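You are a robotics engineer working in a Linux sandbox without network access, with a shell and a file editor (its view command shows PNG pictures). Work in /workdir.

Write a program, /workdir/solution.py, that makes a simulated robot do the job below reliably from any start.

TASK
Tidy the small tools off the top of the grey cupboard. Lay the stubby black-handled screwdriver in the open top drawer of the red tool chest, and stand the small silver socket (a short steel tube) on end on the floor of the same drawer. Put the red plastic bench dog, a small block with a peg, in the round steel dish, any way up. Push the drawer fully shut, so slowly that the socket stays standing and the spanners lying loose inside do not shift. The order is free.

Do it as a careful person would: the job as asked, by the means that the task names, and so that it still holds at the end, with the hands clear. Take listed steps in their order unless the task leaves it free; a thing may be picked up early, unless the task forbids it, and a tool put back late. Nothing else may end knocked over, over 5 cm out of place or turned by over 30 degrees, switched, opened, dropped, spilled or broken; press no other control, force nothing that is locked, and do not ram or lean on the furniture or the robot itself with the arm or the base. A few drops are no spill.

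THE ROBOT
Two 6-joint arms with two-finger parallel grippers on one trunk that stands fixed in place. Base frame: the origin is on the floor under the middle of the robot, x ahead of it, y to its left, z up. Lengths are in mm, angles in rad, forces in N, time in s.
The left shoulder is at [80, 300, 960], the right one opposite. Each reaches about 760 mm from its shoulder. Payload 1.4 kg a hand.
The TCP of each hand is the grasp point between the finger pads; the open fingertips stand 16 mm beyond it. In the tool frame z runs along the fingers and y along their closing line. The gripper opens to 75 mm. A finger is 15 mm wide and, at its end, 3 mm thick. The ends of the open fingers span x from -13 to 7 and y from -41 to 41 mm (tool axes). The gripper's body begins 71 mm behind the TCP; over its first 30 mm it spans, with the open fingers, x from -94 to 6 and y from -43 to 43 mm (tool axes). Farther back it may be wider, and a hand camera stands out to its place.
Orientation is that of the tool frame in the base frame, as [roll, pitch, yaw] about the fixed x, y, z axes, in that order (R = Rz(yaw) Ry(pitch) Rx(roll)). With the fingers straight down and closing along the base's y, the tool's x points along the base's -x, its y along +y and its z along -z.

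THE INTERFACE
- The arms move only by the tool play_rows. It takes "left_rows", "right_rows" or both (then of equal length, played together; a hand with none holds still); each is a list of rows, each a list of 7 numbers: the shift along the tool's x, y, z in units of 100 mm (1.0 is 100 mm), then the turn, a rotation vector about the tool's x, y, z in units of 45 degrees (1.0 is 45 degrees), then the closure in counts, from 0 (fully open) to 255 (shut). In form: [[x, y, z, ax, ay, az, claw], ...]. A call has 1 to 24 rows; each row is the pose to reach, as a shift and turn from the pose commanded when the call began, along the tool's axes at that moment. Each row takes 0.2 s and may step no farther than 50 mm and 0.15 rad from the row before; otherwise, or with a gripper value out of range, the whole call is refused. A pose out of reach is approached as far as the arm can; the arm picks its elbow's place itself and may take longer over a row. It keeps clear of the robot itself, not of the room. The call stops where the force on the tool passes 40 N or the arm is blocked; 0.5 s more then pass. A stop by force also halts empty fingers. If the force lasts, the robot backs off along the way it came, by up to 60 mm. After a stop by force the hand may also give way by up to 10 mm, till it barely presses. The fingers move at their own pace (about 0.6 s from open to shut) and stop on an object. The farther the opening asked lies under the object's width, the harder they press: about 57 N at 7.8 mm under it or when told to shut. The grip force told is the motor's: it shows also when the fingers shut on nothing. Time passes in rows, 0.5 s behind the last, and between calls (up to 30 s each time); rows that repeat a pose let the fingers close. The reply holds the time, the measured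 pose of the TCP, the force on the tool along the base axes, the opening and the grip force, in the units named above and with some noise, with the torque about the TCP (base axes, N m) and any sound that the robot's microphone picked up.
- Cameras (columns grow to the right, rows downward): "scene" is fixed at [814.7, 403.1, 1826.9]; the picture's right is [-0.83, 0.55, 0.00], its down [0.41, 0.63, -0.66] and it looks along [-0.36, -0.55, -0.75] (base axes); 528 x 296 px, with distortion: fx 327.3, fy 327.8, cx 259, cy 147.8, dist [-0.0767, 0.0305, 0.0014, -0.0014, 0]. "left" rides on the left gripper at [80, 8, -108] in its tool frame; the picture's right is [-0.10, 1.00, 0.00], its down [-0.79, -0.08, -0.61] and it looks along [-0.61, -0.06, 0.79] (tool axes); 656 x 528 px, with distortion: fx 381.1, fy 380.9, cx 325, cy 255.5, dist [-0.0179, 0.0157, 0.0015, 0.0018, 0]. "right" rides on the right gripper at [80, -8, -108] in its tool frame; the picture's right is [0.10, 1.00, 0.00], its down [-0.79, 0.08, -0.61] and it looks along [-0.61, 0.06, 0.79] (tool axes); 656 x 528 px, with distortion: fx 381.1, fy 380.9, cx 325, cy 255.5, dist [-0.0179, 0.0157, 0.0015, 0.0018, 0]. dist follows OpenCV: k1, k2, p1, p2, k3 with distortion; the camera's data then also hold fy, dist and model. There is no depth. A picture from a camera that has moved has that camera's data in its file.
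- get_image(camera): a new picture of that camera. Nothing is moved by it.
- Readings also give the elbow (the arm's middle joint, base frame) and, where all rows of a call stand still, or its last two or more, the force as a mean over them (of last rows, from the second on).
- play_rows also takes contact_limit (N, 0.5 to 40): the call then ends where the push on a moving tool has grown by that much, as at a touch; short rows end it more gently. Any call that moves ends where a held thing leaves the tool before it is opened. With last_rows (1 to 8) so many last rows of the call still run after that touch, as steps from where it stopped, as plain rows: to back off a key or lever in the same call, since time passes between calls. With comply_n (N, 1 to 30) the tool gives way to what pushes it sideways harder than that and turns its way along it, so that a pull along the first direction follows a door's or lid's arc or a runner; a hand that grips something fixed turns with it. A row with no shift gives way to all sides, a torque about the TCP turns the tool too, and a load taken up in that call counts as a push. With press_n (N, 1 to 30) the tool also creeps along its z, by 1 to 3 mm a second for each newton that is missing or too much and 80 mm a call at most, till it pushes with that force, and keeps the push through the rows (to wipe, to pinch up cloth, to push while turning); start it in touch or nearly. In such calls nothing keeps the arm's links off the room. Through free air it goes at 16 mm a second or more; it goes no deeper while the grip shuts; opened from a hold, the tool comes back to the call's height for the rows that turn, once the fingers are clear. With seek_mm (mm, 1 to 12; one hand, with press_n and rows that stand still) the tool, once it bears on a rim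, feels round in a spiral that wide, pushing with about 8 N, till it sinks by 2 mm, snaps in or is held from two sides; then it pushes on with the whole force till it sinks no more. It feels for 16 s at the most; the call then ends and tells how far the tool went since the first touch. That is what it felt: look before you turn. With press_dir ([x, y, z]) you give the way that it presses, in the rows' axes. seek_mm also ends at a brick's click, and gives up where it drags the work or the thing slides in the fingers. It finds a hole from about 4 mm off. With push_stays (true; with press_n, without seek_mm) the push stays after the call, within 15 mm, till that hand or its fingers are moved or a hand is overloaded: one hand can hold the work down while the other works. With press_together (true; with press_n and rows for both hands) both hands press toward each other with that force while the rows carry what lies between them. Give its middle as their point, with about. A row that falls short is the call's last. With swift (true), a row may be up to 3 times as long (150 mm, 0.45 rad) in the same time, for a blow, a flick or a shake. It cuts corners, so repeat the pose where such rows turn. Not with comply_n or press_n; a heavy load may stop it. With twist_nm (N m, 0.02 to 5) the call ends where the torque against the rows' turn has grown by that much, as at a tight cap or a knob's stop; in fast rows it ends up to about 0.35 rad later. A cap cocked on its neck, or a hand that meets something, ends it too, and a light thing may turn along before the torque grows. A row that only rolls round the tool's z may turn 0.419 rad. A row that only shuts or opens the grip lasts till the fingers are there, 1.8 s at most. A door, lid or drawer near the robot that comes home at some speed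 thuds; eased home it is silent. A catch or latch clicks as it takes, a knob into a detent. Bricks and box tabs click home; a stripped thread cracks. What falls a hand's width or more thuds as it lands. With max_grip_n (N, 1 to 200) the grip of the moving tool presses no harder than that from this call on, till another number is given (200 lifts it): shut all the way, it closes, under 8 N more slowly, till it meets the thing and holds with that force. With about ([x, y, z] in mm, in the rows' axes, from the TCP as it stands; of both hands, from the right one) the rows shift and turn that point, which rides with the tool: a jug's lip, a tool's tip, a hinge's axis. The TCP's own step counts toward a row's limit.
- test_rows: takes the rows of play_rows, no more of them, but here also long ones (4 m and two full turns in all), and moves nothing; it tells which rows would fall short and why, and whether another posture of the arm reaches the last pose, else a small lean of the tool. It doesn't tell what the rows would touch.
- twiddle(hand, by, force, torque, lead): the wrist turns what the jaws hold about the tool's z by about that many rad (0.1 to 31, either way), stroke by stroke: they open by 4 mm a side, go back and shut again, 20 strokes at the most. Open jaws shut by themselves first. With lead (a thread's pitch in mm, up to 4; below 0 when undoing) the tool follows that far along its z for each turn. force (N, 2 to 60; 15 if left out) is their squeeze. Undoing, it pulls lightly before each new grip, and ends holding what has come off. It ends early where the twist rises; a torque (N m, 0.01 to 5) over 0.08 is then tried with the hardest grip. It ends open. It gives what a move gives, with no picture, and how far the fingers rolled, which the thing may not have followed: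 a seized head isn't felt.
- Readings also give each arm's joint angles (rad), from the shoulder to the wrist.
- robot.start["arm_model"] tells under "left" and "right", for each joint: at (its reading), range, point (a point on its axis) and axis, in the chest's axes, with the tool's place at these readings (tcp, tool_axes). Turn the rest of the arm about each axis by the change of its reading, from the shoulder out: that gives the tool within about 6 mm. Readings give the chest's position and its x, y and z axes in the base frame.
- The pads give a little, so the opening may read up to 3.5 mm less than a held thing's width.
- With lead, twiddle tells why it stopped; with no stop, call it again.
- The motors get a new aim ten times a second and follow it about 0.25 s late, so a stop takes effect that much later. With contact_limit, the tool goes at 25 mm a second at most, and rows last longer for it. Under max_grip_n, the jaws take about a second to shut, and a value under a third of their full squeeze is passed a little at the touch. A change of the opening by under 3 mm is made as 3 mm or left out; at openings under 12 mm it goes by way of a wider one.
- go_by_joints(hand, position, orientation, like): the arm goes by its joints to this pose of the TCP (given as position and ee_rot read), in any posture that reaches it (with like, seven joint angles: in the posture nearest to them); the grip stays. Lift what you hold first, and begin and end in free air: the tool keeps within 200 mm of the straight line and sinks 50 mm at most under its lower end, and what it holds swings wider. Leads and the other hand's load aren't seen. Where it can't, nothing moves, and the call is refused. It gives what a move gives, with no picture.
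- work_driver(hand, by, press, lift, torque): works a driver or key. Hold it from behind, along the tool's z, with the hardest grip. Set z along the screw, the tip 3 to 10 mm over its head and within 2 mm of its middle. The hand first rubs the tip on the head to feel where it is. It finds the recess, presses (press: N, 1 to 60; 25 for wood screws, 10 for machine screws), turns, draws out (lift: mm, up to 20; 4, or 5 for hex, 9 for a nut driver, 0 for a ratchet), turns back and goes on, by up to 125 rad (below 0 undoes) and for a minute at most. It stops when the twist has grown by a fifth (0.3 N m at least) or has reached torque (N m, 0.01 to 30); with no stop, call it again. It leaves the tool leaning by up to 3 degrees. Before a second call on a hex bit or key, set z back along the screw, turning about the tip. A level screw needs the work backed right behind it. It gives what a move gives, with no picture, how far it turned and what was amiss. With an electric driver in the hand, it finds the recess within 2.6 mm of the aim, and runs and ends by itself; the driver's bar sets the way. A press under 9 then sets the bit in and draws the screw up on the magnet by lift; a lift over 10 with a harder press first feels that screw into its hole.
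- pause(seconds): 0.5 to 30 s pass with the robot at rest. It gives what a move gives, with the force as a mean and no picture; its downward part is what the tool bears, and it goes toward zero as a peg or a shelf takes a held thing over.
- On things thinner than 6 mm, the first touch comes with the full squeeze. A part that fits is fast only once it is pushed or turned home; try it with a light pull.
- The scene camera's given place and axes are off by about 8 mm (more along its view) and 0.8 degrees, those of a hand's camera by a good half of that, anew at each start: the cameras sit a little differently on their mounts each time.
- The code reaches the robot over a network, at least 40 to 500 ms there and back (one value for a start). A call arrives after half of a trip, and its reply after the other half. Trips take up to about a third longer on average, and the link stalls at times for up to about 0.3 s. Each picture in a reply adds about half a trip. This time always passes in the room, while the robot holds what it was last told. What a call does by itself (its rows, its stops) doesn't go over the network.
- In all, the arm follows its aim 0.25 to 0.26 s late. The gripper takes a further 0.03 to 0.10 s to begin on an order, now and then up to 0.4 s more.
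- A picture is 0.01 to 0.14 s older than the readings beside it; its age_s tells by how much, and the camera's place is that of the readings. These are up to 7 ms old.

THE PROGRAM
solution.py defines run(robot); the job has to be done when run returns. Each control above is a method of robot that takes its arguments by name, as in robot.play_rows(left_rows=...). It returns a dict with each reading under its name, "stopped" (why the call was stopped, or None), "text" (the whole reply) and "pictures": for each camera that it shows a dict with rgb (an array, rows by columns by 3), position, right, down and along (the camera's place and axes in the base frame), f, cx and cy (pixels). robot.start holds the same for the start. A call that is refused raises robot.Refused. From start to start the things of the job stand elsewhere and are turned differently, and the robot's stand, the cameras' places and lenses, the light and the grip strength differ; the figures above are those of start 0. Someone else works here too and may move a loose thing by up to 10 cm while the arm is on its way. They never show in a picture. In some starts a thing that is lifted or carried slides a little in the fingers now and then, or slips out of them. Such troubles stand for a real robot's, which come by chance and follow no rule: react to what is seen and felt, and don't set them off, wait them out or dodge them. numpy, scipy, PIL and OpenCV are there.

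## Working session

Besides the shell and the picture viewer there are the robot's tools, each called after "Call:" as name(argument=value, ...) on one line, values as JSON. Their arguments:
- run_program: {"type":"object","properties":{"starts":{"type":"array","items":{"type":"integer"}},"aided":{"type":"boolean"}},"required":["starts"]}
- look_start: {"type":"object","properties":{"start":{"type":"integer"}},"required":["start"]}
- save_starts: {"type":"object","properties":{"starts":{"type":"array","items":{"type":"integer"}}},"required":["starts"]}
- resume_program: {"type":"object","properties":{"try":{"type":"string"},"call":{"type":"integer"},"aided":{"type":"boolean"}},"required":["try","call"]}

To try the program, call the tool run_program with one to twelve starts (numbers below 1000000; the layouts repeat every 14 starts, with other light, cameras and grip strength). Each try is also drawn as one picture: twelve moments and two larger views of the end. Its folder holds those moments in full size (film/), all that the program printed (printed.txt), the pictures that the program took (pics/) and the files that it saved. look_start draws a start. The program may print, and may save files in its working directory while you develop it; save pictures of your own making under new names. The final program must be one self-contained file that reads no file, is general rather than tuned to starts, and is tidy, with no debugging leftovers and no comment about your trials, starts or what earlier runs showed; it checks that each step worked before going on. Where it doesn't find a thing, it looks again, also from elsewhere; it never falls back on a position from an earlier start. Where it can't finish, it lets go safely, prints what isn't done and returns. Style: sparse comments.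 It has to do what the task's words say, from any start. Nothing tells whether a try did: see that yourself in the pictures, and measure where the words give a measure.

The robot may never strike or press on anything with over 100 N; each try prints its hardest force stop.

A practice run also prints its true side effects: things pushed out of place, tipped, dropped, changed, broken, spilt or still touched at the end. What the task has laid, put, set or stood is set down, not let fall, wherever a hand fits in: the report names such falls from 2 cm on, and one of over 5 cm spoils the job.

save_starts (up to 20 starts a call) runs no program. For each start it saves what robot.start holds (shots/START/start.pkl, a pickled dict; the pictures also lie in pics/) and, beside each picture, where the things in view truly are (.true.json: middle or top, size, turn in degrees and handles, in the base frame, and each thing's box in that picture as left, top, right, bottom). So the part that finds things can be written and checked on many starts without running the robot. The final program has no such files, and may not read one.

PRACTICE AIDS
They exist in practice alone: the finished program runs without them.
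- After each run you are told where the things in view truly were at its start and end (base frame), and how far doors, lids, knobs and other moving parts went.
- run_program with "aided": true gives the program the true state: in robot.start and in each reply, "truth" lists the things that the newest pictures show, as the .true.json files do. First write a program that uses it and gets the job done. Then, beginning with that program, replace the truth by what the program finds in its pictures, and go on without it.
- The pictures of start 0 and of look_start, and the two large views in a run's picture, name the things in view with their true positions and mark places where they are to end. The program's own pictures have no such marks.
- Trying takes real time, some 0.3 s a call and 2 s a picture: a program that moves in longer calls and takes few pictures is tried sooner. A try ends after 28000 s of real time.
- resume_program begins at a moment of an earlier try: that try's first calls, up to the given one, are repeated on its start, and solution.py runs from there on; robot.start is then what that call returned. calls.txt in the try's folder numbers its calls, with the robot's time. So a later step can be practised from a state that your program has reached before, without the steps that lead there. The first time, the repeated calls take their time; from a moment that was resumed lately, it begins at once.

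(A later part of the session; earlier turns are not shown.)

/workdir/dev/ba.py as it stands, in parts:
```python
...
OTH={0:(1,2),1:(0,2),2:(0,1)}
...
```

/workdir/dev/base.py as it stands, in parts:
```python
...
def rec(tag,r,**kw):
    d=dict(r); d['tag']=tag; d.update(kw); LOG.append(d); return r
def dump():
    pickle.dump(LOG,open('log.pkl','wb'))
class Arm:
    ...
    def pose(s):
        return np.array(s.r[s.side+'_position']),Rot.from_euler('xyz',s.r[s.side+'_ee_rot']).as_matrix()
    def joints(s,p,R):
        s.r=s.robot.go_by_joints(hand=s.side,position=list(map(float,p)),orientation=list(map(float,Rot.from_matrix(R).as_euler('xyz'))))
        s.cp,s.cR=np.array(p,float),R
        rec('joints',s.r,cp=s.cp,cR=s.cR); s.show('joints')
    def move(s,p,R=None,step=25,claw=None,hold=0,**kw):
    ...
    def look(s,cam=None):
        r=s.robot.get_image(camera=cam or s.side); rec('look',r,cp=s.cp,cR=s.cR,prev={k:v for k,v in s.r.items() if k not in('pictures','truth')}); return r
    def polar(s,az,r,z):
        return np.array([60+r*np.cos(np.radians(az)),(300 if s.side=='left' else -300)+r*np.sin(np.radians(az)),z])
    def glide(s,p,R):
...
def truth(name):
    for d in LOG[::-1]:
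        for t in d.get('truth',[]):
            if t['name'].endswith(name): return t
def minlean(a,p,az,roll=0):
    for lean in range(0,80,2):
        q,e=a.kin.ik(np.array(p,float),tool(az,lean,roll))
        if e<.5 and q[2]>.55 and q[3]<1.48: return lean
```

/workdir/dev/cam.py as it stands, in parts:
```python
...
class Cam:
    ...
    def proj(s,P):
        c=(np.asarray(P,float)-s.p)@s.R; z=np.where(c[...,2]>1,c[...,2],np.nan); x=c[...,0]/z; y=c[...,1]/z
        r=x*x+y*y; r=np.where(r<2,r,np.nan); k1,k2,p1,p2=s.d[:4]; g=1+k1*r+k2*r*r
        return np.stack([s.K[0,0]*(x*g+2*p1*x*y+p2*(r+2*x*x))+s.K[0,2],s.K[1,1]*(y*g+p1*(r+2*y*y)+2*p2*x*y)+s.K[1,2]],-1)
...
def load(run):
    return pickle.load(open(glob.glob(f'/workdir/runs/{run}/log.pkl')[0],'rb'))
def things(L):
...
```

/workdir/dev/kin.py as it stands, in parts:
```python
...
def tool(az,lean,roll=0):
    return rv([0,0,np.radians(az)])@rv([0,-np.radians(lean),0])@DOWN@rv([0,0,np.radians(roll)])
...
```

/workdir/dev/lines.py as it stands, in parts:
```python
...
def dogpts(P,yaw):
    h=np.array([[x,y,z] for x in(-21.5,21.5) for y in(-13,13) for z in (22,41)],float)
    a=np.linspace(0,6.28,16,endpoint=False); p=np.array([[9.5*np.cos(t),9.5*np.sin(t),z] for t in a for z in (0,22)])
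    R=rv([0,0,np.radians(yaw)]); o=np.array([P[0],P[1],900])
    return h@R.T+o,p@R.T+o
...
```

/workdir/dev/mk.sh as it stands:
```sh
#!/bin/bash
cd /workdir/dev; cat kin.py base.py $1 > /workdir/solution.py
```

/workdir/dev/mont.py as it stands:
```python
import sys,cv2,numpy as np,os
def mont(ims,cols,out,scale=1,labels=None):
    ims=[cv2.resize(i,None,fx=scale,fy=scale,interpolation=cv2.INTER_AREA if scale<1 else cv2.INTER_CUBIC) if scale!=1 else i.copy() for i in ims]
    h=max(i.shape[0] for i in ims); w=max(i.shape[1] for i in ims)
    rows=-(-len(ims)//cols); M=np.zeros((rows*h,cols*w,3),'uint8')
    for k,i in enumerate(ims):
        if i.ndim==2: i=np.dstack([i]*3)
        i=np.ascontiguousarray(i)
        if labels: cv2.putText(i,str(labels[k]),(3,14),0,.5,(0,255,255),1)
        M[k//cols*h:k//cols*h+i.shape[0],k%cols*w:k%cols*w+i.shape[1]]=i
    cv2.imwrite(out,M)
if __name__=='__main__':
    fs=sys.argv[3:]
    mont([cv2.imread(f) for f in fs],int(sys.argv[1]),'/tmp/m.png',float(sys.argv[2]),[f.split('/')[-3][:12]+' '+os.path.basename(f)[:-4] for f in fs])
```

```bash
cd /workdir/dev; cat >> ba2.py <<'E'
def overlay(d,M,V,segs=True,extra=()):
    c=d['c']; im=np.uint8((c.rgb[...,::-1]/255)**.7*255).copy()
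    def draw(P,col):
        uv=c.proj(P); uv=uv[np.isfinite(uv).all(1)]
        if len(uv)>1: cv2.polylines(im,[np.int32(uv*16)],False,col,1,cv2.LINE_AA,4)
    for m,(ax,u,v,lo,hi,ch,side) in M.items():
        P=np.zeros((80,3)); a,b=OTH[ax]; P[:,a]=V.get(u,u); P[:,b]=V.get(v,v); P[:,ax]=np.linspace(lo,hi,80)
        uv=c.proj(P+d['o'])
        for w in uv[np.isfinite(uv).all(1)]: cv2.circle(im,np.int32(w*16),14,(0,255,0) if ch==0 else (255,255,0),-1,cv2.LINE_AA,4)
    t=d['T']['bench dog']
    for p in dogpts(t['centre'],t['yaw']):
        uv=c.proj(p+0)
        if np.isfinite(uv).all(): cv2.polylines(im,[cv2.convexHull(np.int32(uv*16))],True,(255,255,0),1,cv2.LINE_AA,4)
    a=np.linspace(0,6.3,50)
    for nm,r,z in (('thirteen millimetre socket',9,928),('steel parts dish',73,942)):
        P=np.array(d['T'][nm]['centre']); draw(np.c_[P[0]+r*np.cos(a),P[1]+r*np.sin(a),a*0+z],(0,255,255))
    return im
E
cat > /tmp/t.py <<'E'
import sys; sys.path.insert(0,'/workdir/dev')
from ba2 import *
D,X,M,V=pickle.load(open('/tmp/D2.pkl','rb'))
print([(i,d['dogres'].round(1).tolist()) for i,d in enumerate(D) if 'dogres' in d])
mont([overlay(D[i],M,V) for i in (46,50,6,26)],2,'/tmp/m.png',1.3)
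E
python3 /tmp/t.py
```

```text
[(6, [0.8, 2.9]), (7, [-1.1, 1.7]), (8, [8.2, -10.5]), (9, [-2.4, -0.8]), (10, [7.8, 1.1]), (17, [3.5, 0.5]), (18, [1.0, -0.7]), (19, [5.9, -3.8]), (25, [-0.9, -2.6]), (26, [-1.1, -0.7]), (27, [-0.2, -0.5]), (31, [-5.9, 5.7]), (32, [-0.6, -1.4]), (33, [-0.4, 0.7]), (37, [-0.7, 7.1]), (38, [0.3, -2.3]), (39, [0.2, -0.6]), (45, [0.1, 0.1]), (46, [-0.0, -0.0]), (50, [0.2, 1.1]), (57, [-0.6, -0.0]), (58, [-0.5, 0.7]), (59, [-0.1, 1.4]), (65, [-0.6, 3.4]), (66, [0.6, 2.8]), (67, [0.3, 3.1]), (69, [-1.1, -6.5]), (71, [3.9, 9.5]), (72, [3.2, 3.7]), (73, [2.4, -3.5])]
```

View /tmp/m.png

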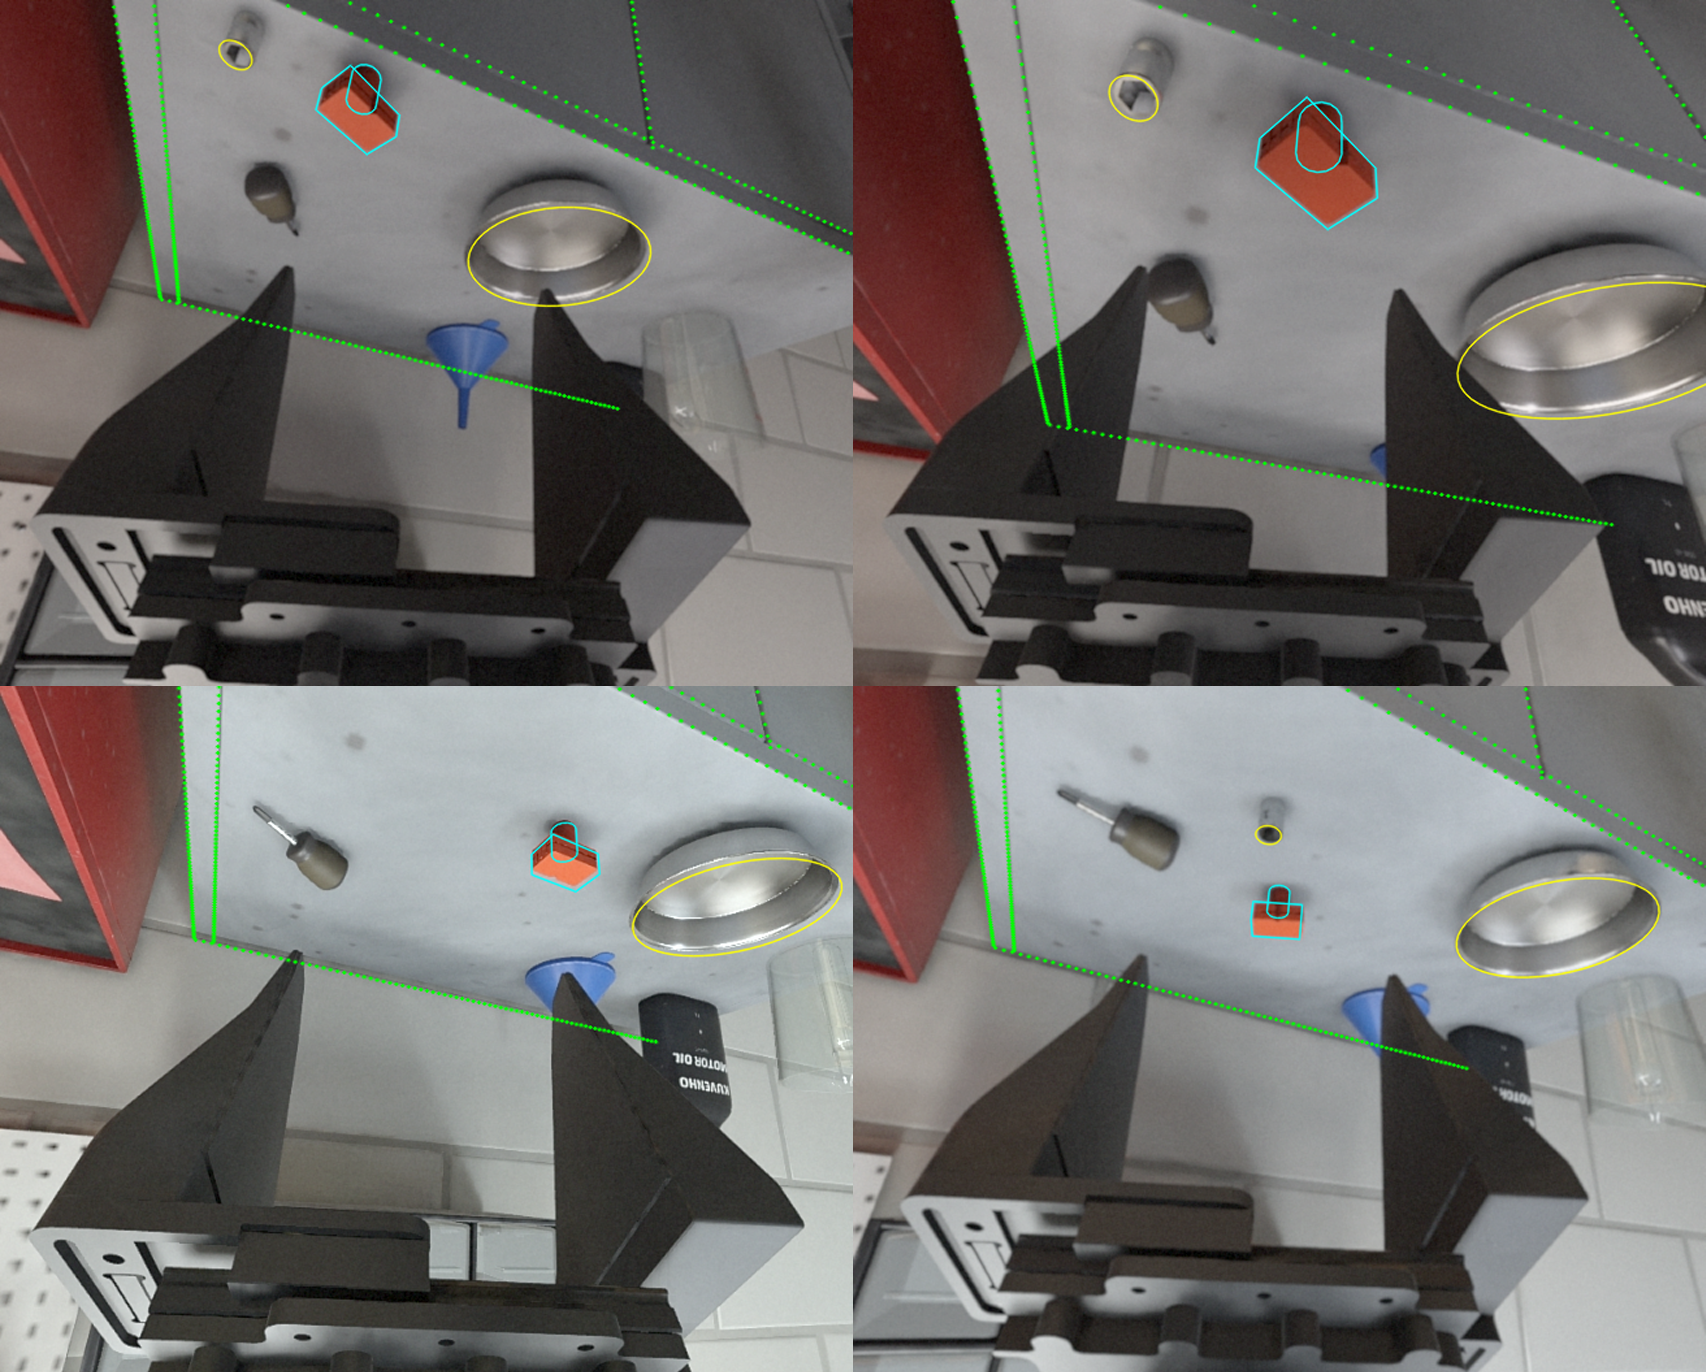

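```bash
cd /workdir/dev; df -h /workdir | tail -1; du -sh ../runs/003_start0; python3 - <<'E'
s=open('base.py').read()
s=s.replace("d=dict(r); d['tag']=tag;","d=dict(r); d['pictures']={k:{a:b for a,b in v.items() if a!='rgb'} for k,v in d.get('pictures',{}).items()}; d['tag']=tag;")
open('base.py','w').write(s)
s=open('cam.py').read()
s=s.replace("    return pickle.load(open(glob.glob(f'/workdir/runs/{run}/log.pkl')[0],'rb'))","""    f=glob.glob(f'/workdir/runs/{run}/log.pkl')[0]; L=pickle.load(open(f,'rb'))
    for cam in ('right','left','scene'):
        fs=sorted(glob.glob(f[:-7]+f'pics/*_{cam}.png'),key=lambda n:int(n.split('/')[-1].split('_')[0])); ds=[d['pictures'][cam] for d in L if cam in d.get('pictures',{})]
        for a,b in zip(fs,ds):
            if 'rgb' not in b: b['rgb']=cv2.imread(a)[...,::-1].copy()
    return L""")
open('cam.py','w').write(s)
E
cat > e4.py <<'E'
def run(robot):
    rec('start',robot.start)
    a=Arm(robot,'right'); rng=np.random.default_rng(int(robot.start['right_position'][0]*10+robot.start['pictures']['scene']['position'][0]*10)%9999)
    p,R=a.pose()
    a.move([p[0],p[1],1010],tool(0,8))
    a.joints(a.polar(-15,320,1075),tool(-15,18))
    for az,r,z,lean,roll in [(-15,320,1075,18,0),(5,345,1100,23,0),(28,360,1130,29,0),(-42,300,1055,13,0),(-62,280,1030,6,25),(-25,290,1045,11,-25),(-55,230,1060,25,-30),(-70,300,1000,25,-45)]:
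        a.glide(a.polar(az,r,z),tool(az,lean,roll)); a.look()
    a.glide(a.polar(-30,330,1080),tool(-30,25))
    for name in ('thirteen millimetre socket','screwdriver','bench dog'):
        t=truth(name)
        if t is None: print('no',name); continue
        c=np.array(t.get('handles',[t['centre']])[0])
        az=np.degrees(np.arctan2(c[1]+300,c[0]-60)); u=np.array([np.cos(np.radians(az)),np.sin(np.radians(az)),0])
        roll=rng.uniform(-60,60) if name=='screwdriver' else 0
        a.glide(a.polar(az,440,1080),tool(az,30))
        for back,up in ((60,105),(25,62)):
            p=c-u*back+[0,0,up]
            lean=minlean(a,p,az,roll)
            if lean is None or lean>56: continue
            a.glide(p,tool(az,lean,roll)); a.look()
        a.glide(a.polar(az,440,1080),tool(az,30))
    dump()
E
./mk.sh e4.py
```

```text
/dev/vda        252G  1.8G   80G   3% /
38M	../runs/003_start0
```

Call:
run_program(starts=[15,16,18,19,21,22,23,24], aided=true)

```text
start 15: the program ran to its end; ended at 57 s after 37 calls; force stops 0; side effects: none; picture: runs/006_start15/film.png
truly, at the start (base frame, mm): thirteen millimetre socket middle [526.0, -172.0, 914.0], turned 13.0 degrees; top tool chest drawer inside top [459.0, -700.0, 852.0], turned -90.0 degrees; stubby screwdriver middle [648.0, -263.0, 916.0], turned -164.0 degrees; bench dog middle [573.0, -52.0, 920.0], turned 123.0 degrees; steel parts dish middle [607.0, 97.0, 921.0], turned -11.0 degrees; top tool chest drawer middle [369.0, -700.0, 872.0], slid to 250.0 (shut 0.0, open 375.0); ten millimetre spanner middle [404.0, -416.0, 855.0], turned -173.0 degrees; measuring jug middle [638.0, 321.0, 972.0], turned -120.0 degrees; twelve millimetre spanner middle [409.0, -650.0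, 856.0], turned -179.0 degrees; left cupboard door middle [507.0, 245.0, 470.0], turned to 0.0 degrees (shut 0.0, open 105.0); motor oil bottle middle [828.0, 350.0, 1011.0], turned -90.0 degrees; fourteen millimetre spanner middle [409.0, -735.0, 856.0], turned -180.0 degrees
truly, at the end (base frame, mm): thirteen millimetre socket middle [526.0, -172.0, 914.0], turned 13.0 degrees; top tool chest drawer inside top [459.0, -700.0, 852.0], turned -90.0 degrees; stubby screwdriver middle [648.0, -263.0, 916.0], turned -164.0 degrees; bench dog middle [573.0, -52.0, 920.0], turned 123.0 degrees; steel parts dish middle [607.0, 97.0, 921.0], turned -11.0 degrees; top tool chest drawer middle [369.0, -700.0, 872.0], slid to 250.0 (shut 0.0, open 375.0); ten millimetre spanner middle [404.0, -416.0, 855.0], turned -173.0 degrees; measuring jug middle [638.0, 321.0, 972.0], turned -120.0 degrees; steel washer middle [823.0, -220.0, 1213.0], turned 180.0 degrees; spare lock nut middle [836.0, -154.0, 1216.0], turned -163.0 degrees; bottom third parts cabinet drawer middle [863.0, -138.0, 1229.0], slid to 0.0 (shut 0.0, open 125.0); left cupboard door middle [507.0, 245.0, 470.0], turned to 0.0 degrees (shut 0.0, open 105.0); bottom second parts cabinet drawer middle [863.0, -41.0, 1229.0], slid to 0.0 (shut 0.0, open 125.0); motor oil bottle middle [828.0, 350.0, 1011.0], turned -90.0 degrees
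truly, parts that move: top tool chest drawer slides from 0 (shut) to 375 (open) mm: 250 at the start, 250 to 250 on the way, 250 at the end; left cupboard door turns from 0 (shut) to 105 (open) degrees: 0 at the start, 0 to 0 on the way, 0 at the end; bottom third parts cabinet drawer slides from 0 (shut) to 125 (open) mm: 0 at the start, 0 to 0 on the way, 0 at the end; bottom right parts cabinet drawer slides from 0 (shut) to 125 (open) mm: 0 at the start, 0 to 0 on the way, 0 at the end; bottom second parts cabinet drawer slides from 0 (shut) to 125 (open) mm: 0 at the start, 0 to 0 on the way, 0 at the end; third third parts cabinet drawer slides from 0 (shut) to 125 (open) mm: 0 at the start, 0 to 0 on the way, 0 at the end; third right parts cabinet drawer slides from 0 (shut) to 125 (open) mm: 0 at the start, 0 to 0 on the way, 0 at the end; second right parts cabinet drawer slides from 0 (shut) to 125 (open) mm: 0 at the start, 0 to 0 on the way, 0 at the end

start 16: the program ran to its end; ended at 64 s after 37 calls; force stops 0; side effects: none; picture: runs/006_start16/film.png
truly, at the start (base frame, mm): thirteen millimetre socket middle [511.0, -151.0, 914.0], turned -166.0 degrees; top tool chest drawer inside top [459.0, -700.0, 852.0], turned -90.0 degrees; stubby screwdriver middle [663.0, -216.0, 916.0], turned 109.0 degrees; bench dog middle [697.0, -35.0, 920.0], turned 71.0 degrees; steel parts dish middle [624.0, 80.0, 921.0], turned 180.0 degrees; top tool chest drawer middle [369.0, -700.0, 872.0], slid to 250.0 (shut 0.0, open 375.0); ten millimetre spanner middle [314.0, -514.0, 855.0], turned 87.0 degrees; measuring jug middle [682.0, 290.0, 972.0], turned -120.0 degrees; twelve millimetre spanner middle [409.0, -650.0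, 856.0], turned -179.0 degrees; left cupboard door middle [507.0, 245.0, 470.0], turned to 0.0 degrees (shut 0.0, open 105.0); fourteen millimetre spanner middle [409.0, -735.0, 856.0], turned -180.0 degrees; motor oil bottle middle [828.0, 350.0, 1011.0], turned -90.0 degrees
truly, at the end (base frame, mm): thirteen millimetre socket middle [511.0, -151.0, 914.0], turned -166.0 degrees; top tool chest drawer inside top [459.0, -700.0, 852.0], turned -90.0 degrees; stubby screwdriver middle [663.0, -216.0, 916.0], turned 109.0 degrees; bench dog middle [697.0, -35.0, 920.0], turned 71.0 degrees; steel parts dish middle [624.0, 80.0, 921.0], turned 180.0 degrees; top tool chest drawer middle [369.0, -700.0, 872.0], slid to 250.0 (shut 0.0, open 375.0); ten millimetre spanner middle [314.0, -514.0, 855.0], turned 87.0 degrees; measuring jug middle [682.0, 290.0, 972.0], turned -120.0 degrees; steel washer middle [823.0, -220.0, 1213.0], turned 180.0 degrees; bottom third parts cabinet drawer middle [863.0, -138.0, 1229.0], slid to 0.0 (shut 0.0, open 125.0); left cupboard door middle [507.0, 245.0, 470.0], turned to 0.0 degrees (shut 0.0, open 105.0); bottom second parts cabinet drawer middle [863.0, -41.0, 1229.0], slid to 0.0 (shut 0.0, open 125.0); bottom right parts cabinet drawer middle [863.0, -235.0, 1229.0], slid to 0.0 (shut 0.0, open 125.0); motor oil bottle middle [828.0, 350.0, 1011.0], turned -90.0 degrees
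truly, parts that move: top tool chest drawer slides from 0 (shut) to 375 (open) mm: 250 at the start, 250 to 250 on the way, 250 at the end; left cupboard door turns from 0 (shut) to 105 (open) degrees: 0 at the start, 0 to 0 on the way, 0 at the end; bottom third parts cabinet drawer slides from 0 (shut) to 125 (open) mm: 0 at the start, 0 to 0 on the way, 0 at the end; bottom right parts cabinet drawer slides from 0 (shut) to 125 (open) mm: 0 at the start, 0 to 0 on the way, 0 at the end; bottom second parts cabinet drawer slides from 0 (shut) to 125 (open) mm: 0 at the start, 0 to 0 on the way, 0 at the end; third third parts cabinet drawer slides from 0 (shut) to 125 (open) mm: 0 at the start, 0 to 0 on the way, 0 at the end; third right parts cabinet drawer slides from 0 (shut) to 125 (open) mm: 0 at the start, 0 to 0 on the way, 0 at the end; third second parts cabinet drawer slides from 0 (shut) to 125 (open) mm: 0 at the start, 0 to 0 on the way, 0 at the end

start 18: the program ran to its end; ended at 63 s after 37 calls; force stops 0; side effects: none; picture: runs/006_start18/film.png
truly, at the start (base frame, mm): thirteen millimetre socket middle [522.0, -270.0, 914.0], turned -132.0 degrees; top tool chest drawer inside top [459.0, -800.0, 852.0], turned -90.0 degrees; stubby screwdriver middle [681.0, -341.0, 916.0], turned -179.0 degrees; bench dog middle [661.0, -217.0, 920.0], turned -14.0 degrees; steel parts dish middle [569.0, -75.0, 921.0], turned 176.0 degrees; top tool chest drawer middle [369.0, -800.0, 872.0], slid to 250.0 (shut 0.0, open 375.0); ten millimetre spanner middle [317.0, -594.0, 855.0], turned 74.0 degrees; measuring jug middle [638.0, 156.0, 972.0], turned -120.0 degrees; twelve millimetre spanner middle [409.0, -750.0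, 856.0], turned -179.0 degrees; fourteen millimetre spanner middle [409.0, -835.0, 856.0], turned -180.0 degrees; motor oil bottle middle [828.0, 250.0, 1011.0], turned -90.0 degrees
truly, at the end (base frame, mm): thirteen millimetre socket middle [526.0, -348.0, 914.0], turned -144.0 degrees; top tool chest drawer inside top [459.0, -800.0, 852.0], turned -90.0 degrees; stubby screwdriver middle [681.0, -341.0, 916.0], turned -179.0 degrees; bench dog middle [661.0, -217.0, 920.0], turned -14.0 degrees; steel parts dish middle [569.0, -75.0, 921.0], turned 176.0 degrees; top tool chest drawer middle [369.0, -800.0, 872.0], slid to 250.0 (shut 0.0, open 375.0); ten millimetre spanner middle [317.0, -594.0, 855.0], turned 74.0 degrees; measuring jug middle [638.0, 156.0, 972.0], turned -120.0 degrees; bottom third parts cabinet drawer middle [863.0, -238.0, 1229.0], slid to 0.0 (shut 0.0, open 125.0); bottom right parts cabinet drawer middle [863.0, -335.0, 1229.0], slid to 0.0 (shut 0.0, open 125.0); bottom second parts cabinet drawer middle [863.0, -141.0, 1229.0], slid to 0.0 (shut 0.0, open 125.0); funnel middle [820.0, -34.0, 962.0], turned 180.0 degrees; third third parts cabinet drawer middle [863.0, -238.0, 1302.0], slid to 0.0 (shut 0.0, open 125.0); third right parts cabinet drawer middle [863.0, -335.0, 1302.0], slid to 0.0 (shut 0.0, open 125.0); third second parts cabinet drawer middle [863.0, -141.0, 1302.0], slid to 0.0 (shut 0.0, open 125.0); bottom left parts cabinet drawer middle [863.0, -44.0, 1229.0], slid to 0.0 (shut 0.0, open 125.0)
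truly, parts that move: top tool chest drawer slides from 0 (shut) to 375 (open) mm: 250 at the start, 250 to 250 on the way, 250 at the end; bottom third parts cabinet drawer slides from 0 (shut) to 125 (open) mm: 0 at the start, 0 to 0 on the way, 0 at the end; bottom right parts cabinet drawer slides from 0 (shut) to 125 (open) mm: 0 at the start, 0 to 0 on the way, 0 at the end; bottom second parts cabinet drawer slides from 0 (shut) to 125 (open) mm: 0 at the start, 0 to 0 on the way, 0 at the end; third third parts cabinet drawer slides from 0 (shut) to 125 (open) mm: 0 at the start, 0 to 0 on the way, 0 at the end; third right parts cabinet drawer slides from 0 (shut) to 125 (open) mm: 0 at the start, 0 to 0 on the way, 0 at the end; third second parts cabinet drawer slides from 0 (shut) to 125 (open) mm: 0 at the start, 0 to 0 on the way, 0 at the end; bottom left parts cabinet drawer slides from 0 (shut) to 125 (open) mm: 0 at the start, 0 to 0 on the way, 0 at the end

start 19: the program ran to its end; ended at 55 s after 37 calls; force stops 0; side effects: none; picture: runs/006_start19/film.png
truly, at the start (base frame, mm): thirteen millimetre socket middle [469.0, -327.0, 914.0], turned 102.0 degrees; top tool chest drawer inside top [409.0, -750.0, 852.0], turned -90.0 degrees; stubby screwdriver middle [626.0, -98.0, 916.0], turned -10.0 degrees; bench dog middle [499.0, -65.0, 920.0], turned 115.0 degrees; steel parts dish middle [574.0, 83.0, 921.0], turned -89.0 degrees; top tool chest drawer middle [319.0, -750.0, 872.0], slid to 250.0 (shut 0.0, open 375.0); ten millimetre spanner middle [267.0, -576.0, 855.0], turned -118.0 degrees; twelve millimetre spanner middle [359.0, -700.0, 856.0], turned -179.0 degrees; measuring jug middle [588.0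, 306.0, 972.0], turned -120.0 degrees; fourteen millimetre spanner middle [359.0, -785.0, 856.0], turned -180.0 degrees; seventeen millimetre spanner middle [359.0, -870.0, 857.0], turned 178.0 degrees
truly, at the end (base frame, mm): thirteen millimetre socket middle [469.0, -327.0, 914.0], turned 102.0 degrees; top tool chest drawer inside top [409.0, -750.0, 852.0], turned -90.0 degrees; stubby screwdriver middle [626.0, -98.0, 916.0], turned -10.0 degrees; bench dog middle [499.0, -65.0, 920.0], turned 115.0 degrees; steel parts dish middle [574.0, 83.0, 921.0], turned -89.0 degrees; top tool chest drawer middle [319.0, -750.0, 872.0], slid to 250.0 (shut 0.0, open 375.0); ten millimetre spanner middle [267.0, -576.0, 855.0], turned -118.0 degrees; measuring jug middle [588.0, 306.0, 972.0], turned -120.0 degrees; spare lock nut middle [774.0, -170.0, 1216.0], turned 180.0 degrees; fifty millimetre bolt middle [805.0, -109.0, 1217.0], turned -89.0 degrees; bottom second parts cabinet drawer middle [813.0, -91.0, 1229.0], slid to 0.0 (shut 0.0, open 125.0); bottom third parts cabinet drawer middle [813.0, -188.0, 1229.0], slid to 0.0 (shut 0.0, open 125.0); bottom left parts cabinet drawer middle [813.0, 6.0, 1229.0], slid to 0.0 (shut 0.0, open 125.0); funnel middle [770.0, 116.0, 962.0], turned 180.0 degrees; third second parts cabinet drawer middle [813.0, -91.0, 1302.0], slid to 0.0 (shut 0.0, open 125.0); bottom right parts cabinet drawer middle [813.0, -285.0, 1229.0], slid to 0.0 (shut 0.0, open 125.0)
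truly, parts that move: top tool chest drawer slides from 0 (shut) to 375 (open) mm: 250 at the start, 250 to 250 on the way, 250 at the end; bottom right parts cabinet drawer slides from 0 (shut) to 125 (open) mm: 0 at the start, 0 to 0 on the way, 0 at the end; bottom third parts cabinet drawer slides from 0 (shut) to 125 (open) mm: 0 at the start, 0 to 0 on the way, 0 at the end; bottom second parts cabinet drawer slides from 0 (shut) to 125 (open) mm: 0 at the start, 0 to 0 on the way, 0 at the end; third right parts cabinet drawer slides from 0 (shut) to 125 (open) mm: 0 at the start, 0 to 0 on the way, 0 at the end; third third parts cabinet drawer slides from 0 (shut) to 125 (open) mm: 0 at the start, 0 to 0 on the way, 0 at the end; second right parts cabinet drawer slides from 0 (shut) to 125 (open) mm: 0 at the start, 0 to 0 on the way, 0 at the end; bottom left parts cabinet drawer slides from 0 (shut) to 125 (open) mm: 0 at the start, 0 to 0 on the way, 0 at the end

start 21: the program ran to its end; ended at 57 s after 37 calls; force stops 0; side effects: none; picture: runs/006_start21/film.png
truly, at the start (base frame, mm): thirteen millimetre socket middle [488.0, -101.0, 914.0], turned -8.0 degrees; top tool chest drawer inside top [409.0, -750.0, 852.0], turned -90.0 degrees; stubby screwdriver middle [529.0, -273.0, 916.0], turned 109.0 degrees; bench dog middle [661.0, -65.0, 920.0], turned -49.0 degrees; steel parts dish middle [544.0, 59.0, 921.0], turned -99.0 degrees; top tool chest drawer middle [319.0, -750.0, 872.0], slid to 250.0 (shut 0.0, open 375.0); ten millimetre spanner middle [340.0, -597.0, 855.0], turned 22.0 degrees; ten millimetre socket middle [529.0, -530.0, 773.0], turned -180.0 degrees; measuring jug middle [588.0,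 277.0, 972.0], turned -120.0 degrees; shop towel middle [627.0, -601.0, 961.0], its own corners [[764.0, -446.0, 961.0], [483.0, -463.0, 961.0], [495.0, -747.0, 962.0], [776.0, -730.0, 961.0]], 100% lying open; right cupboard door middle [457.0, -155.0, 470.0], turned to 0.0 degrees (shut 0.0, open 105.0)
truly, at the end (base frame, mm): thirteen millimetre socket middle [488.0, -101.0, 914.0], turned -8.0 degrees; stubby screwdriver middle [529.0, -273.0, 916.0], turned 109.0 degrees; bench dog middle [661.0, -65.0, 920.0], turned -49.0 degrees; steel parts dish middle [544.0, 59.0, 921.0], turned -99.0 degrees; top tool chest drawer middle [319.0, -750.0, 872.0], slid to 250.0 (shut 0.0, open 375.0); ten millimetre spanner middle [340.0, -597.0, 855.0], turned 22.0 degrees; measuring jug middle [588.0, 277.0, 972.0], turned -120.0 degrees; bottom third parts cabinet drawer middle [813.0, -188.0, 1229.0], slid to 0.0 (shut 0.0, open 125.0); bottom second parts cabinet drawer middle [813.0, -91.0, 1229.0], slid to 0.0 (shut 0.0, open 125.0); bottom right parts cabinet drawer middle [813.0, -285.0, 1229.0], slid to 0.0 (shut 0.0, open 125.0); bottom left parts cabinet drawer middle [813.0, 6.0, 1229.0], slid to 0.0 (shut 0.0, open 125.0); funnel middle [770.0, 87.0, 962.0], turned 180.0 degrees; third third parts cabinet drawer middle [813.0, -188.0, 1302.0], slid to 0.0 (shut 0.0, open 125.0); third second parts cabinet drawer middle [813.0, -91.0, 1302.0], slid to 0.0 (shut 0.0, open 125.0); third right parts cabinet drawer middle [813.0, -285.0, 1302.0], slid to 0.0 (shut 0.0, open 125.0); third left parts cabinet drawer middle [813.0, 6.0, 1302.0], slid to 0.0 (shut 0.0, open 125.0)
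truly, parts that move: top tool chest drawer slides from 0 (shut) to 375 (open) mm: 250 at the start, 250 to 250 on the way, 250 at the end; right cupboard door turns from 0 (shut) to 105 (open) degrees: 0 at the start, 0 to 0 on the way, 0 at the end; bottom right parts cabinet drawer slides from 0 (shut) to 125 (open) mm: 0 at the start, 0 to 0 on the way, 0 at the end; bottom third parts cabinet drawer slides from 0 (shut) to 125 (open) mm: 0 at the start, 0 to 0 on the way, 0 at the end; bottom second parts cabinet drawer slides from 0 (shut) to 125 (open) mm: 0 at the start, 0 to 0 on the way, 0 at the end; bottom left parts cabinet drawer slides from 0 (shut) to 125 (open) mm: 0 at the start, 0 to 0 on the way, 0 at the end; third second parts cabinet drawer slides from 0 (shut) to 125 (open) mm: 0 at the start, 0 to 0 on the way, 0 at the end; third third parts cabinet drawer slides from 0 (shut) to 125 (open) mm: 0 at the start, 0 to 0 on the way, 0 at the end

start 22: the program ran to its end; ended at 56 s after 37 calls; force stops 0; side effects: none; picture: runs/006_start22/film.png
truly, at the start (base frame, mm): thirteen millimetre socket middle [521.0, -280.0, 914.0], turned -87.0 degrees; top tool chest drawer inside top [409.0, -750.0, 852.0], turned -90.0 degrees; stubby screwdriver middle [650.0, -274.0, 916.0], turned -129.0 degrees; bench dog middle [594.0, -65.0, 920.0], turned 13.0 degrees; steel parts dish middle [555.0, 111.0, 921.0], turned 90.0 degrees; top tool chest drawer middle [319.0, -750.0, 872.0], slid to 250.0 (shut 0.0, open 375.0); ten millimetre spanner middle [310.0, -537.0, 855.0], turned -70.0 degrees; ten millimetre socket middle [529.0, -530.0, 773.0], turned -180.0 degrees; measuring jug middle [588.0, 320.0,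 972.0], turned -120.0 degrees; shop towel middle [627.0, -601.0, 961.0], its own corners [[764.0, -446.0, 961.0], [483.0, -463.0, 961.0], [495.0, -747.0, 962.0], [776.0, -730.0, 961.0]], 100% lying open; twelve millimetre spanner middle [359.0, -700.0, 856.0], turned -179.0 degrees; right cupboard door middle [457.0, -155.0, 470.0], turned to 0.0 degrees (shut 0.0, open 105.0)
truly, at the end (base frame, mm): top tool chest drawer inside top [409.0, -750.0, 852.0], turned -90.0 degrees; stubby screwdriver middle [650.0, -274.0, 916.0], turned -129.0 degrees; bench dog middle [506.0, -38.0, 913.0], turned 3.0 degrees; steel parts dish middle [555.0, 111.0, 921.0], turned 90.0 degrees; top tool chest drawer middle [319.0, -750.0, 872.0], slid to 250.0 (shut 0.0, open 375.0); ten millimetre spanner middle [310.0, -537.0, 855.0], turned -70.0 degrees; measuring jug middle [588.0, 320.0, 972.0], turned -120.0 degrees; bottom second parts cabinet drawer middle [813.0, -91.0, 1229.0], slid to 0.0 (shut 0.0, open 125.0); bottom third parts cabinet drawer middle [813.0, -188.0, 1229.0], slid to 0.0 (shut 0.0, open 125.0); bottom left parts cabinet drawer middle [813.0, 6.0, 1229.0], slid to 0.0 (shut 0.0, open 125.0); third second parts cabinet drawer middle [813.0, -91.0, 1302.0], slid to 0.0 (shut 0.0, open 125.0); bottom right parts cabinet drawer middle [813.0, -285.0, 1229.0], slid to 0.0 (shut 0.0, open 125.0); third third parts cabinet drawer middle [813.0, -188.0, 1302.0], slid to 0.0 (shut 0.0, open 125.0); funnel middle [770.0, 130.0, 962.0], turned 180.0 degrees; third left parts cabinet drawer middle [813.0, 6.0, 1302.0], slid to 0.0 (shut 0.0, open 125.0); third right parts cabinet drawer middle [813.0, -285.0, 1302.0], slid to 0.0 (shut 0.0, open 125.0)
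truly, parts that move: top tool chest drawer slides from 0 (shut) to 375 (open) mm: 250 at the start, 250 to 250 on the way, 250 at the end; right cupboard door turns from 0 (shut) to 105 (open) degrees: 0 at the start, 0 to 0 on the way, 0 at the end; bottom right parts cabinet drawer slides from 0 (shut) to 125 (open) mm: 0 at the start, 0 to 0 on the way, 0 at the end; bottom third parts cabinet drawer slides from 0 (shut) to 125 (open) mm: 0 at the start, 0 to 0 on the way, 0 at the end; third right parts cabinet drawer slides from 0 (shut) to 125 (open) mm: 0 at the start, 0 to 0 on the way, 0 at the end; third third parts cabinet drawer slides from 0 (shut) to 125 (open) mm: 0 at the start, 0 to 0 on the way, 0 at the end; bottom second parts cabinet drawer slides from 0 (shut) to 125 (open) mm: 0 at the start, 0 to 0 on the way, 0 at the end; third second parts cabinet drawer slides from 0 (shut) to 125 (open) mm: 0 at the start, 0 to 0 on the way, 0 at the end

start 23: the program ran to its end; ended at 62 s after 37 calls; force stops 0; side effects: none; picture: runs/006_start23/film.png
truly, at the start (base frame, mm): top tool chest drawer inside top [409.0, -700.0, 852.0], turned -90.0 degrees; stubby screwdriver middle [489.0, -251.0, 916.0], turned 163.0 degrees; bench dog middle [635.0, 54.0, 920.0], turned -7.0 degrees; steel parts dish middle [516.0, 138.0, 921.0], turned 98.0 degrees; top tool chest drawer middle [319.0, -700.0, 872.0], slid to 250.0 (shut 0.0, open 375.0); ten millimetre spanner middle [381.0, -561.0, 855.0], turned 43.0 degrees; measuring jug middle [588.0, 370.0, 972.0], turned -120.0 degrees; twelve millimetre spanner middle [359.0, -650.0, 856.0], turned -179.0 degrees; shop towel middle [627.0, -551.0, 961.0], its own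 corners [[764.0, -396.0, 961.0], [483.0, -413.0, 961.0], [495.0, -697.0, 962.0], [776.0, -680.0, 961.0]], 100% lying open; fourteen millimetre spanner middle [359.0, -735.0, 856.0], turned -180.0 degrees; left cupboard door middle [457.0, 245.0, 470.0], turned to 0.0 degrees (shut 0.0, open 105.0)
truly, at the end (base frame, mm): thirteen millimetre socket middle [515.0, -49.0, 914.0], turned -35.0 degrees; top tool chest drawer inside top [409.0, -700.0, 852.0], turned -90.0 degrees; stubby screwdriver middle [489.0, -251.0, 916.0], turned 163.0 degrees; bench dog middle [704.0, -25.0, 914.0], turned 18.0 degrees; steel parts dish middle [516.0, 138.0, 921.0], turned 98.0 degrees; top tool chest drawer middle [319.0, -700.0, 872.0], slid to 250.0 (shut 0.0, open 375.0); ten millimetre spanner middle [381.0, -561.0, 855.0], turned 43.0 degrees; measuring jug middle [588.0, 370.0, 972.0], turned -120.0 degrees; spare lock nut middle [774.0, -120.0, 1216.0], turned 180.0 degrees; spare lock nut middle [786.0, -154.0, 1216.0], turned -163.0 degrees; bottom second parts cabinet drawer middle [813.0, -41.0, 1229.0], slid to 0.0 (shut 0.0, open 125.0); bottom third parts cabinet drawer middle [813.0, -138.0, 1229.0], slid to 0.0 (shut 0.0, open 125.0); bottom left parts cabinet drawer middle [813.0, 56.0, 1229.0], slid to 0.0 (shut 0.0, open 125.0); bottom right parts cabinet drawer middle [813.0, -235.0, 1229.0], slid to 0.0 (shut 0.0, open 125.0); third second parts cabinet drawer middle [813.0, -41.0, 1302.0], slid to 0.0 (shut 0.0, open 125.0); left cupboard door middle [457.0, 245.0, 470.0], turned to 0.0 degrees (shut 0.0, open 105.0)
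truly, parts that move: top tool chest drawer slides from 0 (shut) to 375 (open) mm: 250 at the start, 250 to 250 on the way, 250 at the end; left cupboard door turns from 0 (shut) to 105 (open) degrees: 0 at the start, 0 to 0 on the way, 0 at the end; bottom right parts cabinet drawer slides from 0 (shut) to 125 (open) mm: 0 at the start, 0 to 0 on the way, 0 at the end; bottom third parts cabinet drawer slides from 0 (shut) to 125 (open) mm: 0 at the start, 0 to 0 on the way, 0 at the end; bottom second parts cabinet drawer slides from 0 (shut) to 125 (open) mm: 0 at the start, 0 to 0 on the way, 0 at the end; bottom left parts cabinet drawer slides from 0 (shut) to 125 (open) mm: 0 at the start, 0 to 0 on the way, 0 at the end; third third parts cabinet drawer slides from 0 (shut) to 125 (open) mm: 0 at the start, 0 to 0 on the way, 0 at the end; third second parts cabinet drawer slides from 0 (shut) to 125 (open) mm: 0 at the start, 0 to 0 on the way, 0 at the end

start 24: the program ran to its end; ended at 65 s after 37 calls; force stops 0; side effects: none; picture: runs/006_start24/film.png
truly, at the start (base frame, mm): thirteen millimetre socket middle [601.0, -107.0, 914.0], turned -28.0 degrees; top tool chest drawer inside top [459.0, -750.0, 852.0], turned -90.0 degrees; stubby screwdriver middle [695.0, -252.0, 916.0], turned 165.0 degrees; bench dog middle [701.0, -44.0, 920.0], turned -139.0 degrees; steel parts dish middle [634.0, 114.0, 921.0], turned 5.0 degrees; top tool chest drawer middle [369.0, -750.0, 872.0], slid to 250.0 (shut 0.0, open 375.0); measuring jug middle [638.0, 317.0, 972.0], turned -120.0 degrees; twelve millimetre spanner middle [409.0, -700.0, 856.0], turned -179.0 degrees; shop towel middle [677.0, -601.0, 961.0],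 its own corners [[814.0, -446.0, 961.0], [533.0, -463.0, 961.0], [545.0, -747.0, 962.0], [826.0, -730.0, 961.0]], 100% lying open; left cupboard door middle [507.0, 195.0, 470.0], turned to 0.0 degrees (shut 0.0, open 105.0); motor oil bottle middle [828.0, 300.0, 1011.0], turned -90.0 degrees
truly, at the end (base frame, mm): thirteen millimetre socket middle [601.0, -107.0, 914.0], turned -28.0 degrees; top tool chest drawer inside top [459.0, -750.0, 852.0], turned -90.0 degrees; stubby screwdriver middle [695.0, -252.0, 916.0], turned 165.0 degrees; bench dog middle [701.0, -44.0, 920.0], turned -139.0 degrees; steel parts dish middle [634.0, 114.0, 921.0], turned 5.0 degrees; top tool chest drawer middle [369.0, -750.0, 872.0], slid to 250.0 (shut 0.0, open 375.0); ten millimetre spanner middle [458.0, -583.0, 855.0], turned 108.0 degrees; measuring jug middle [638.0, 317.0, 972.0], turned -120.0 degrees; steel washer middle [823.0, -270.0, 1213.0], turned 180.0 degrees; bottom second parts cabinet drawer middle [863.0, -91.0, 1229.0], slid to 0.0 (shut 0.0, open 125.0); bottom third parts cabinet drawer middle [863.0, -188.0, 1229.0], slid to 0.0 (shut 0.0, open 125.0); left cupboard door middle [507.0, 195.0, 470.0], turned to 0.0 degrees (shut 0.0, open 105.0); motor oil bottle middle [828.0, 300.0, 1011.0], turned -90.0 degrees; bottom left parts cabinet drawer middle [863.0, 6.0, 1229.0], slid to 0.0 (shut 0.0, open 125.0); bottom right parts cabinet drawer middle [863.0, -285.0, 1229.0], slid to 0.0 (shut 0.0, open 125.0)
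truly, parts that move: top tool chest drawer slides from 0 (shut) to 375 (open) mm: 250 at the start, 250 to 250 on the way, 250 at the end; left cupboard door turns from 0 (shut) to 105 (open) degrees: 0 at the start, 0 to 0 on the way, 0 at the end; bottom third parts cabinet drawer slides from 0 (shut) to 125 (open) mm: 0 at the start, 0 to 0 on the way, 0 at the end; bottom second parts cabinet drawer slides from 0 (shut) to 125 (open) mm: 0 at the start, 0 to 0 on the way, 0 at the end; bottom right parts cabinet drawer slides from 0 (shut) to 125 (open) mm: 0 at the start, 0 to 0 on the way, 0 at the end; bottom left parts cabinet drawer slides from 0 (shut) to 125 (open) mm: 0 at the start, 0 to 0 on the way, 0 at the end; third second parts cabinet drawer slides from 0 (shut) to 125 (open) mm: 0 at the start, 0 to 0 on the way, 0 at the end; third third parts cabinet drawer slides from 0 (shut) to 125 (open) mm: 0 at the start, 0 to 0 on the way, 0 at the end
```

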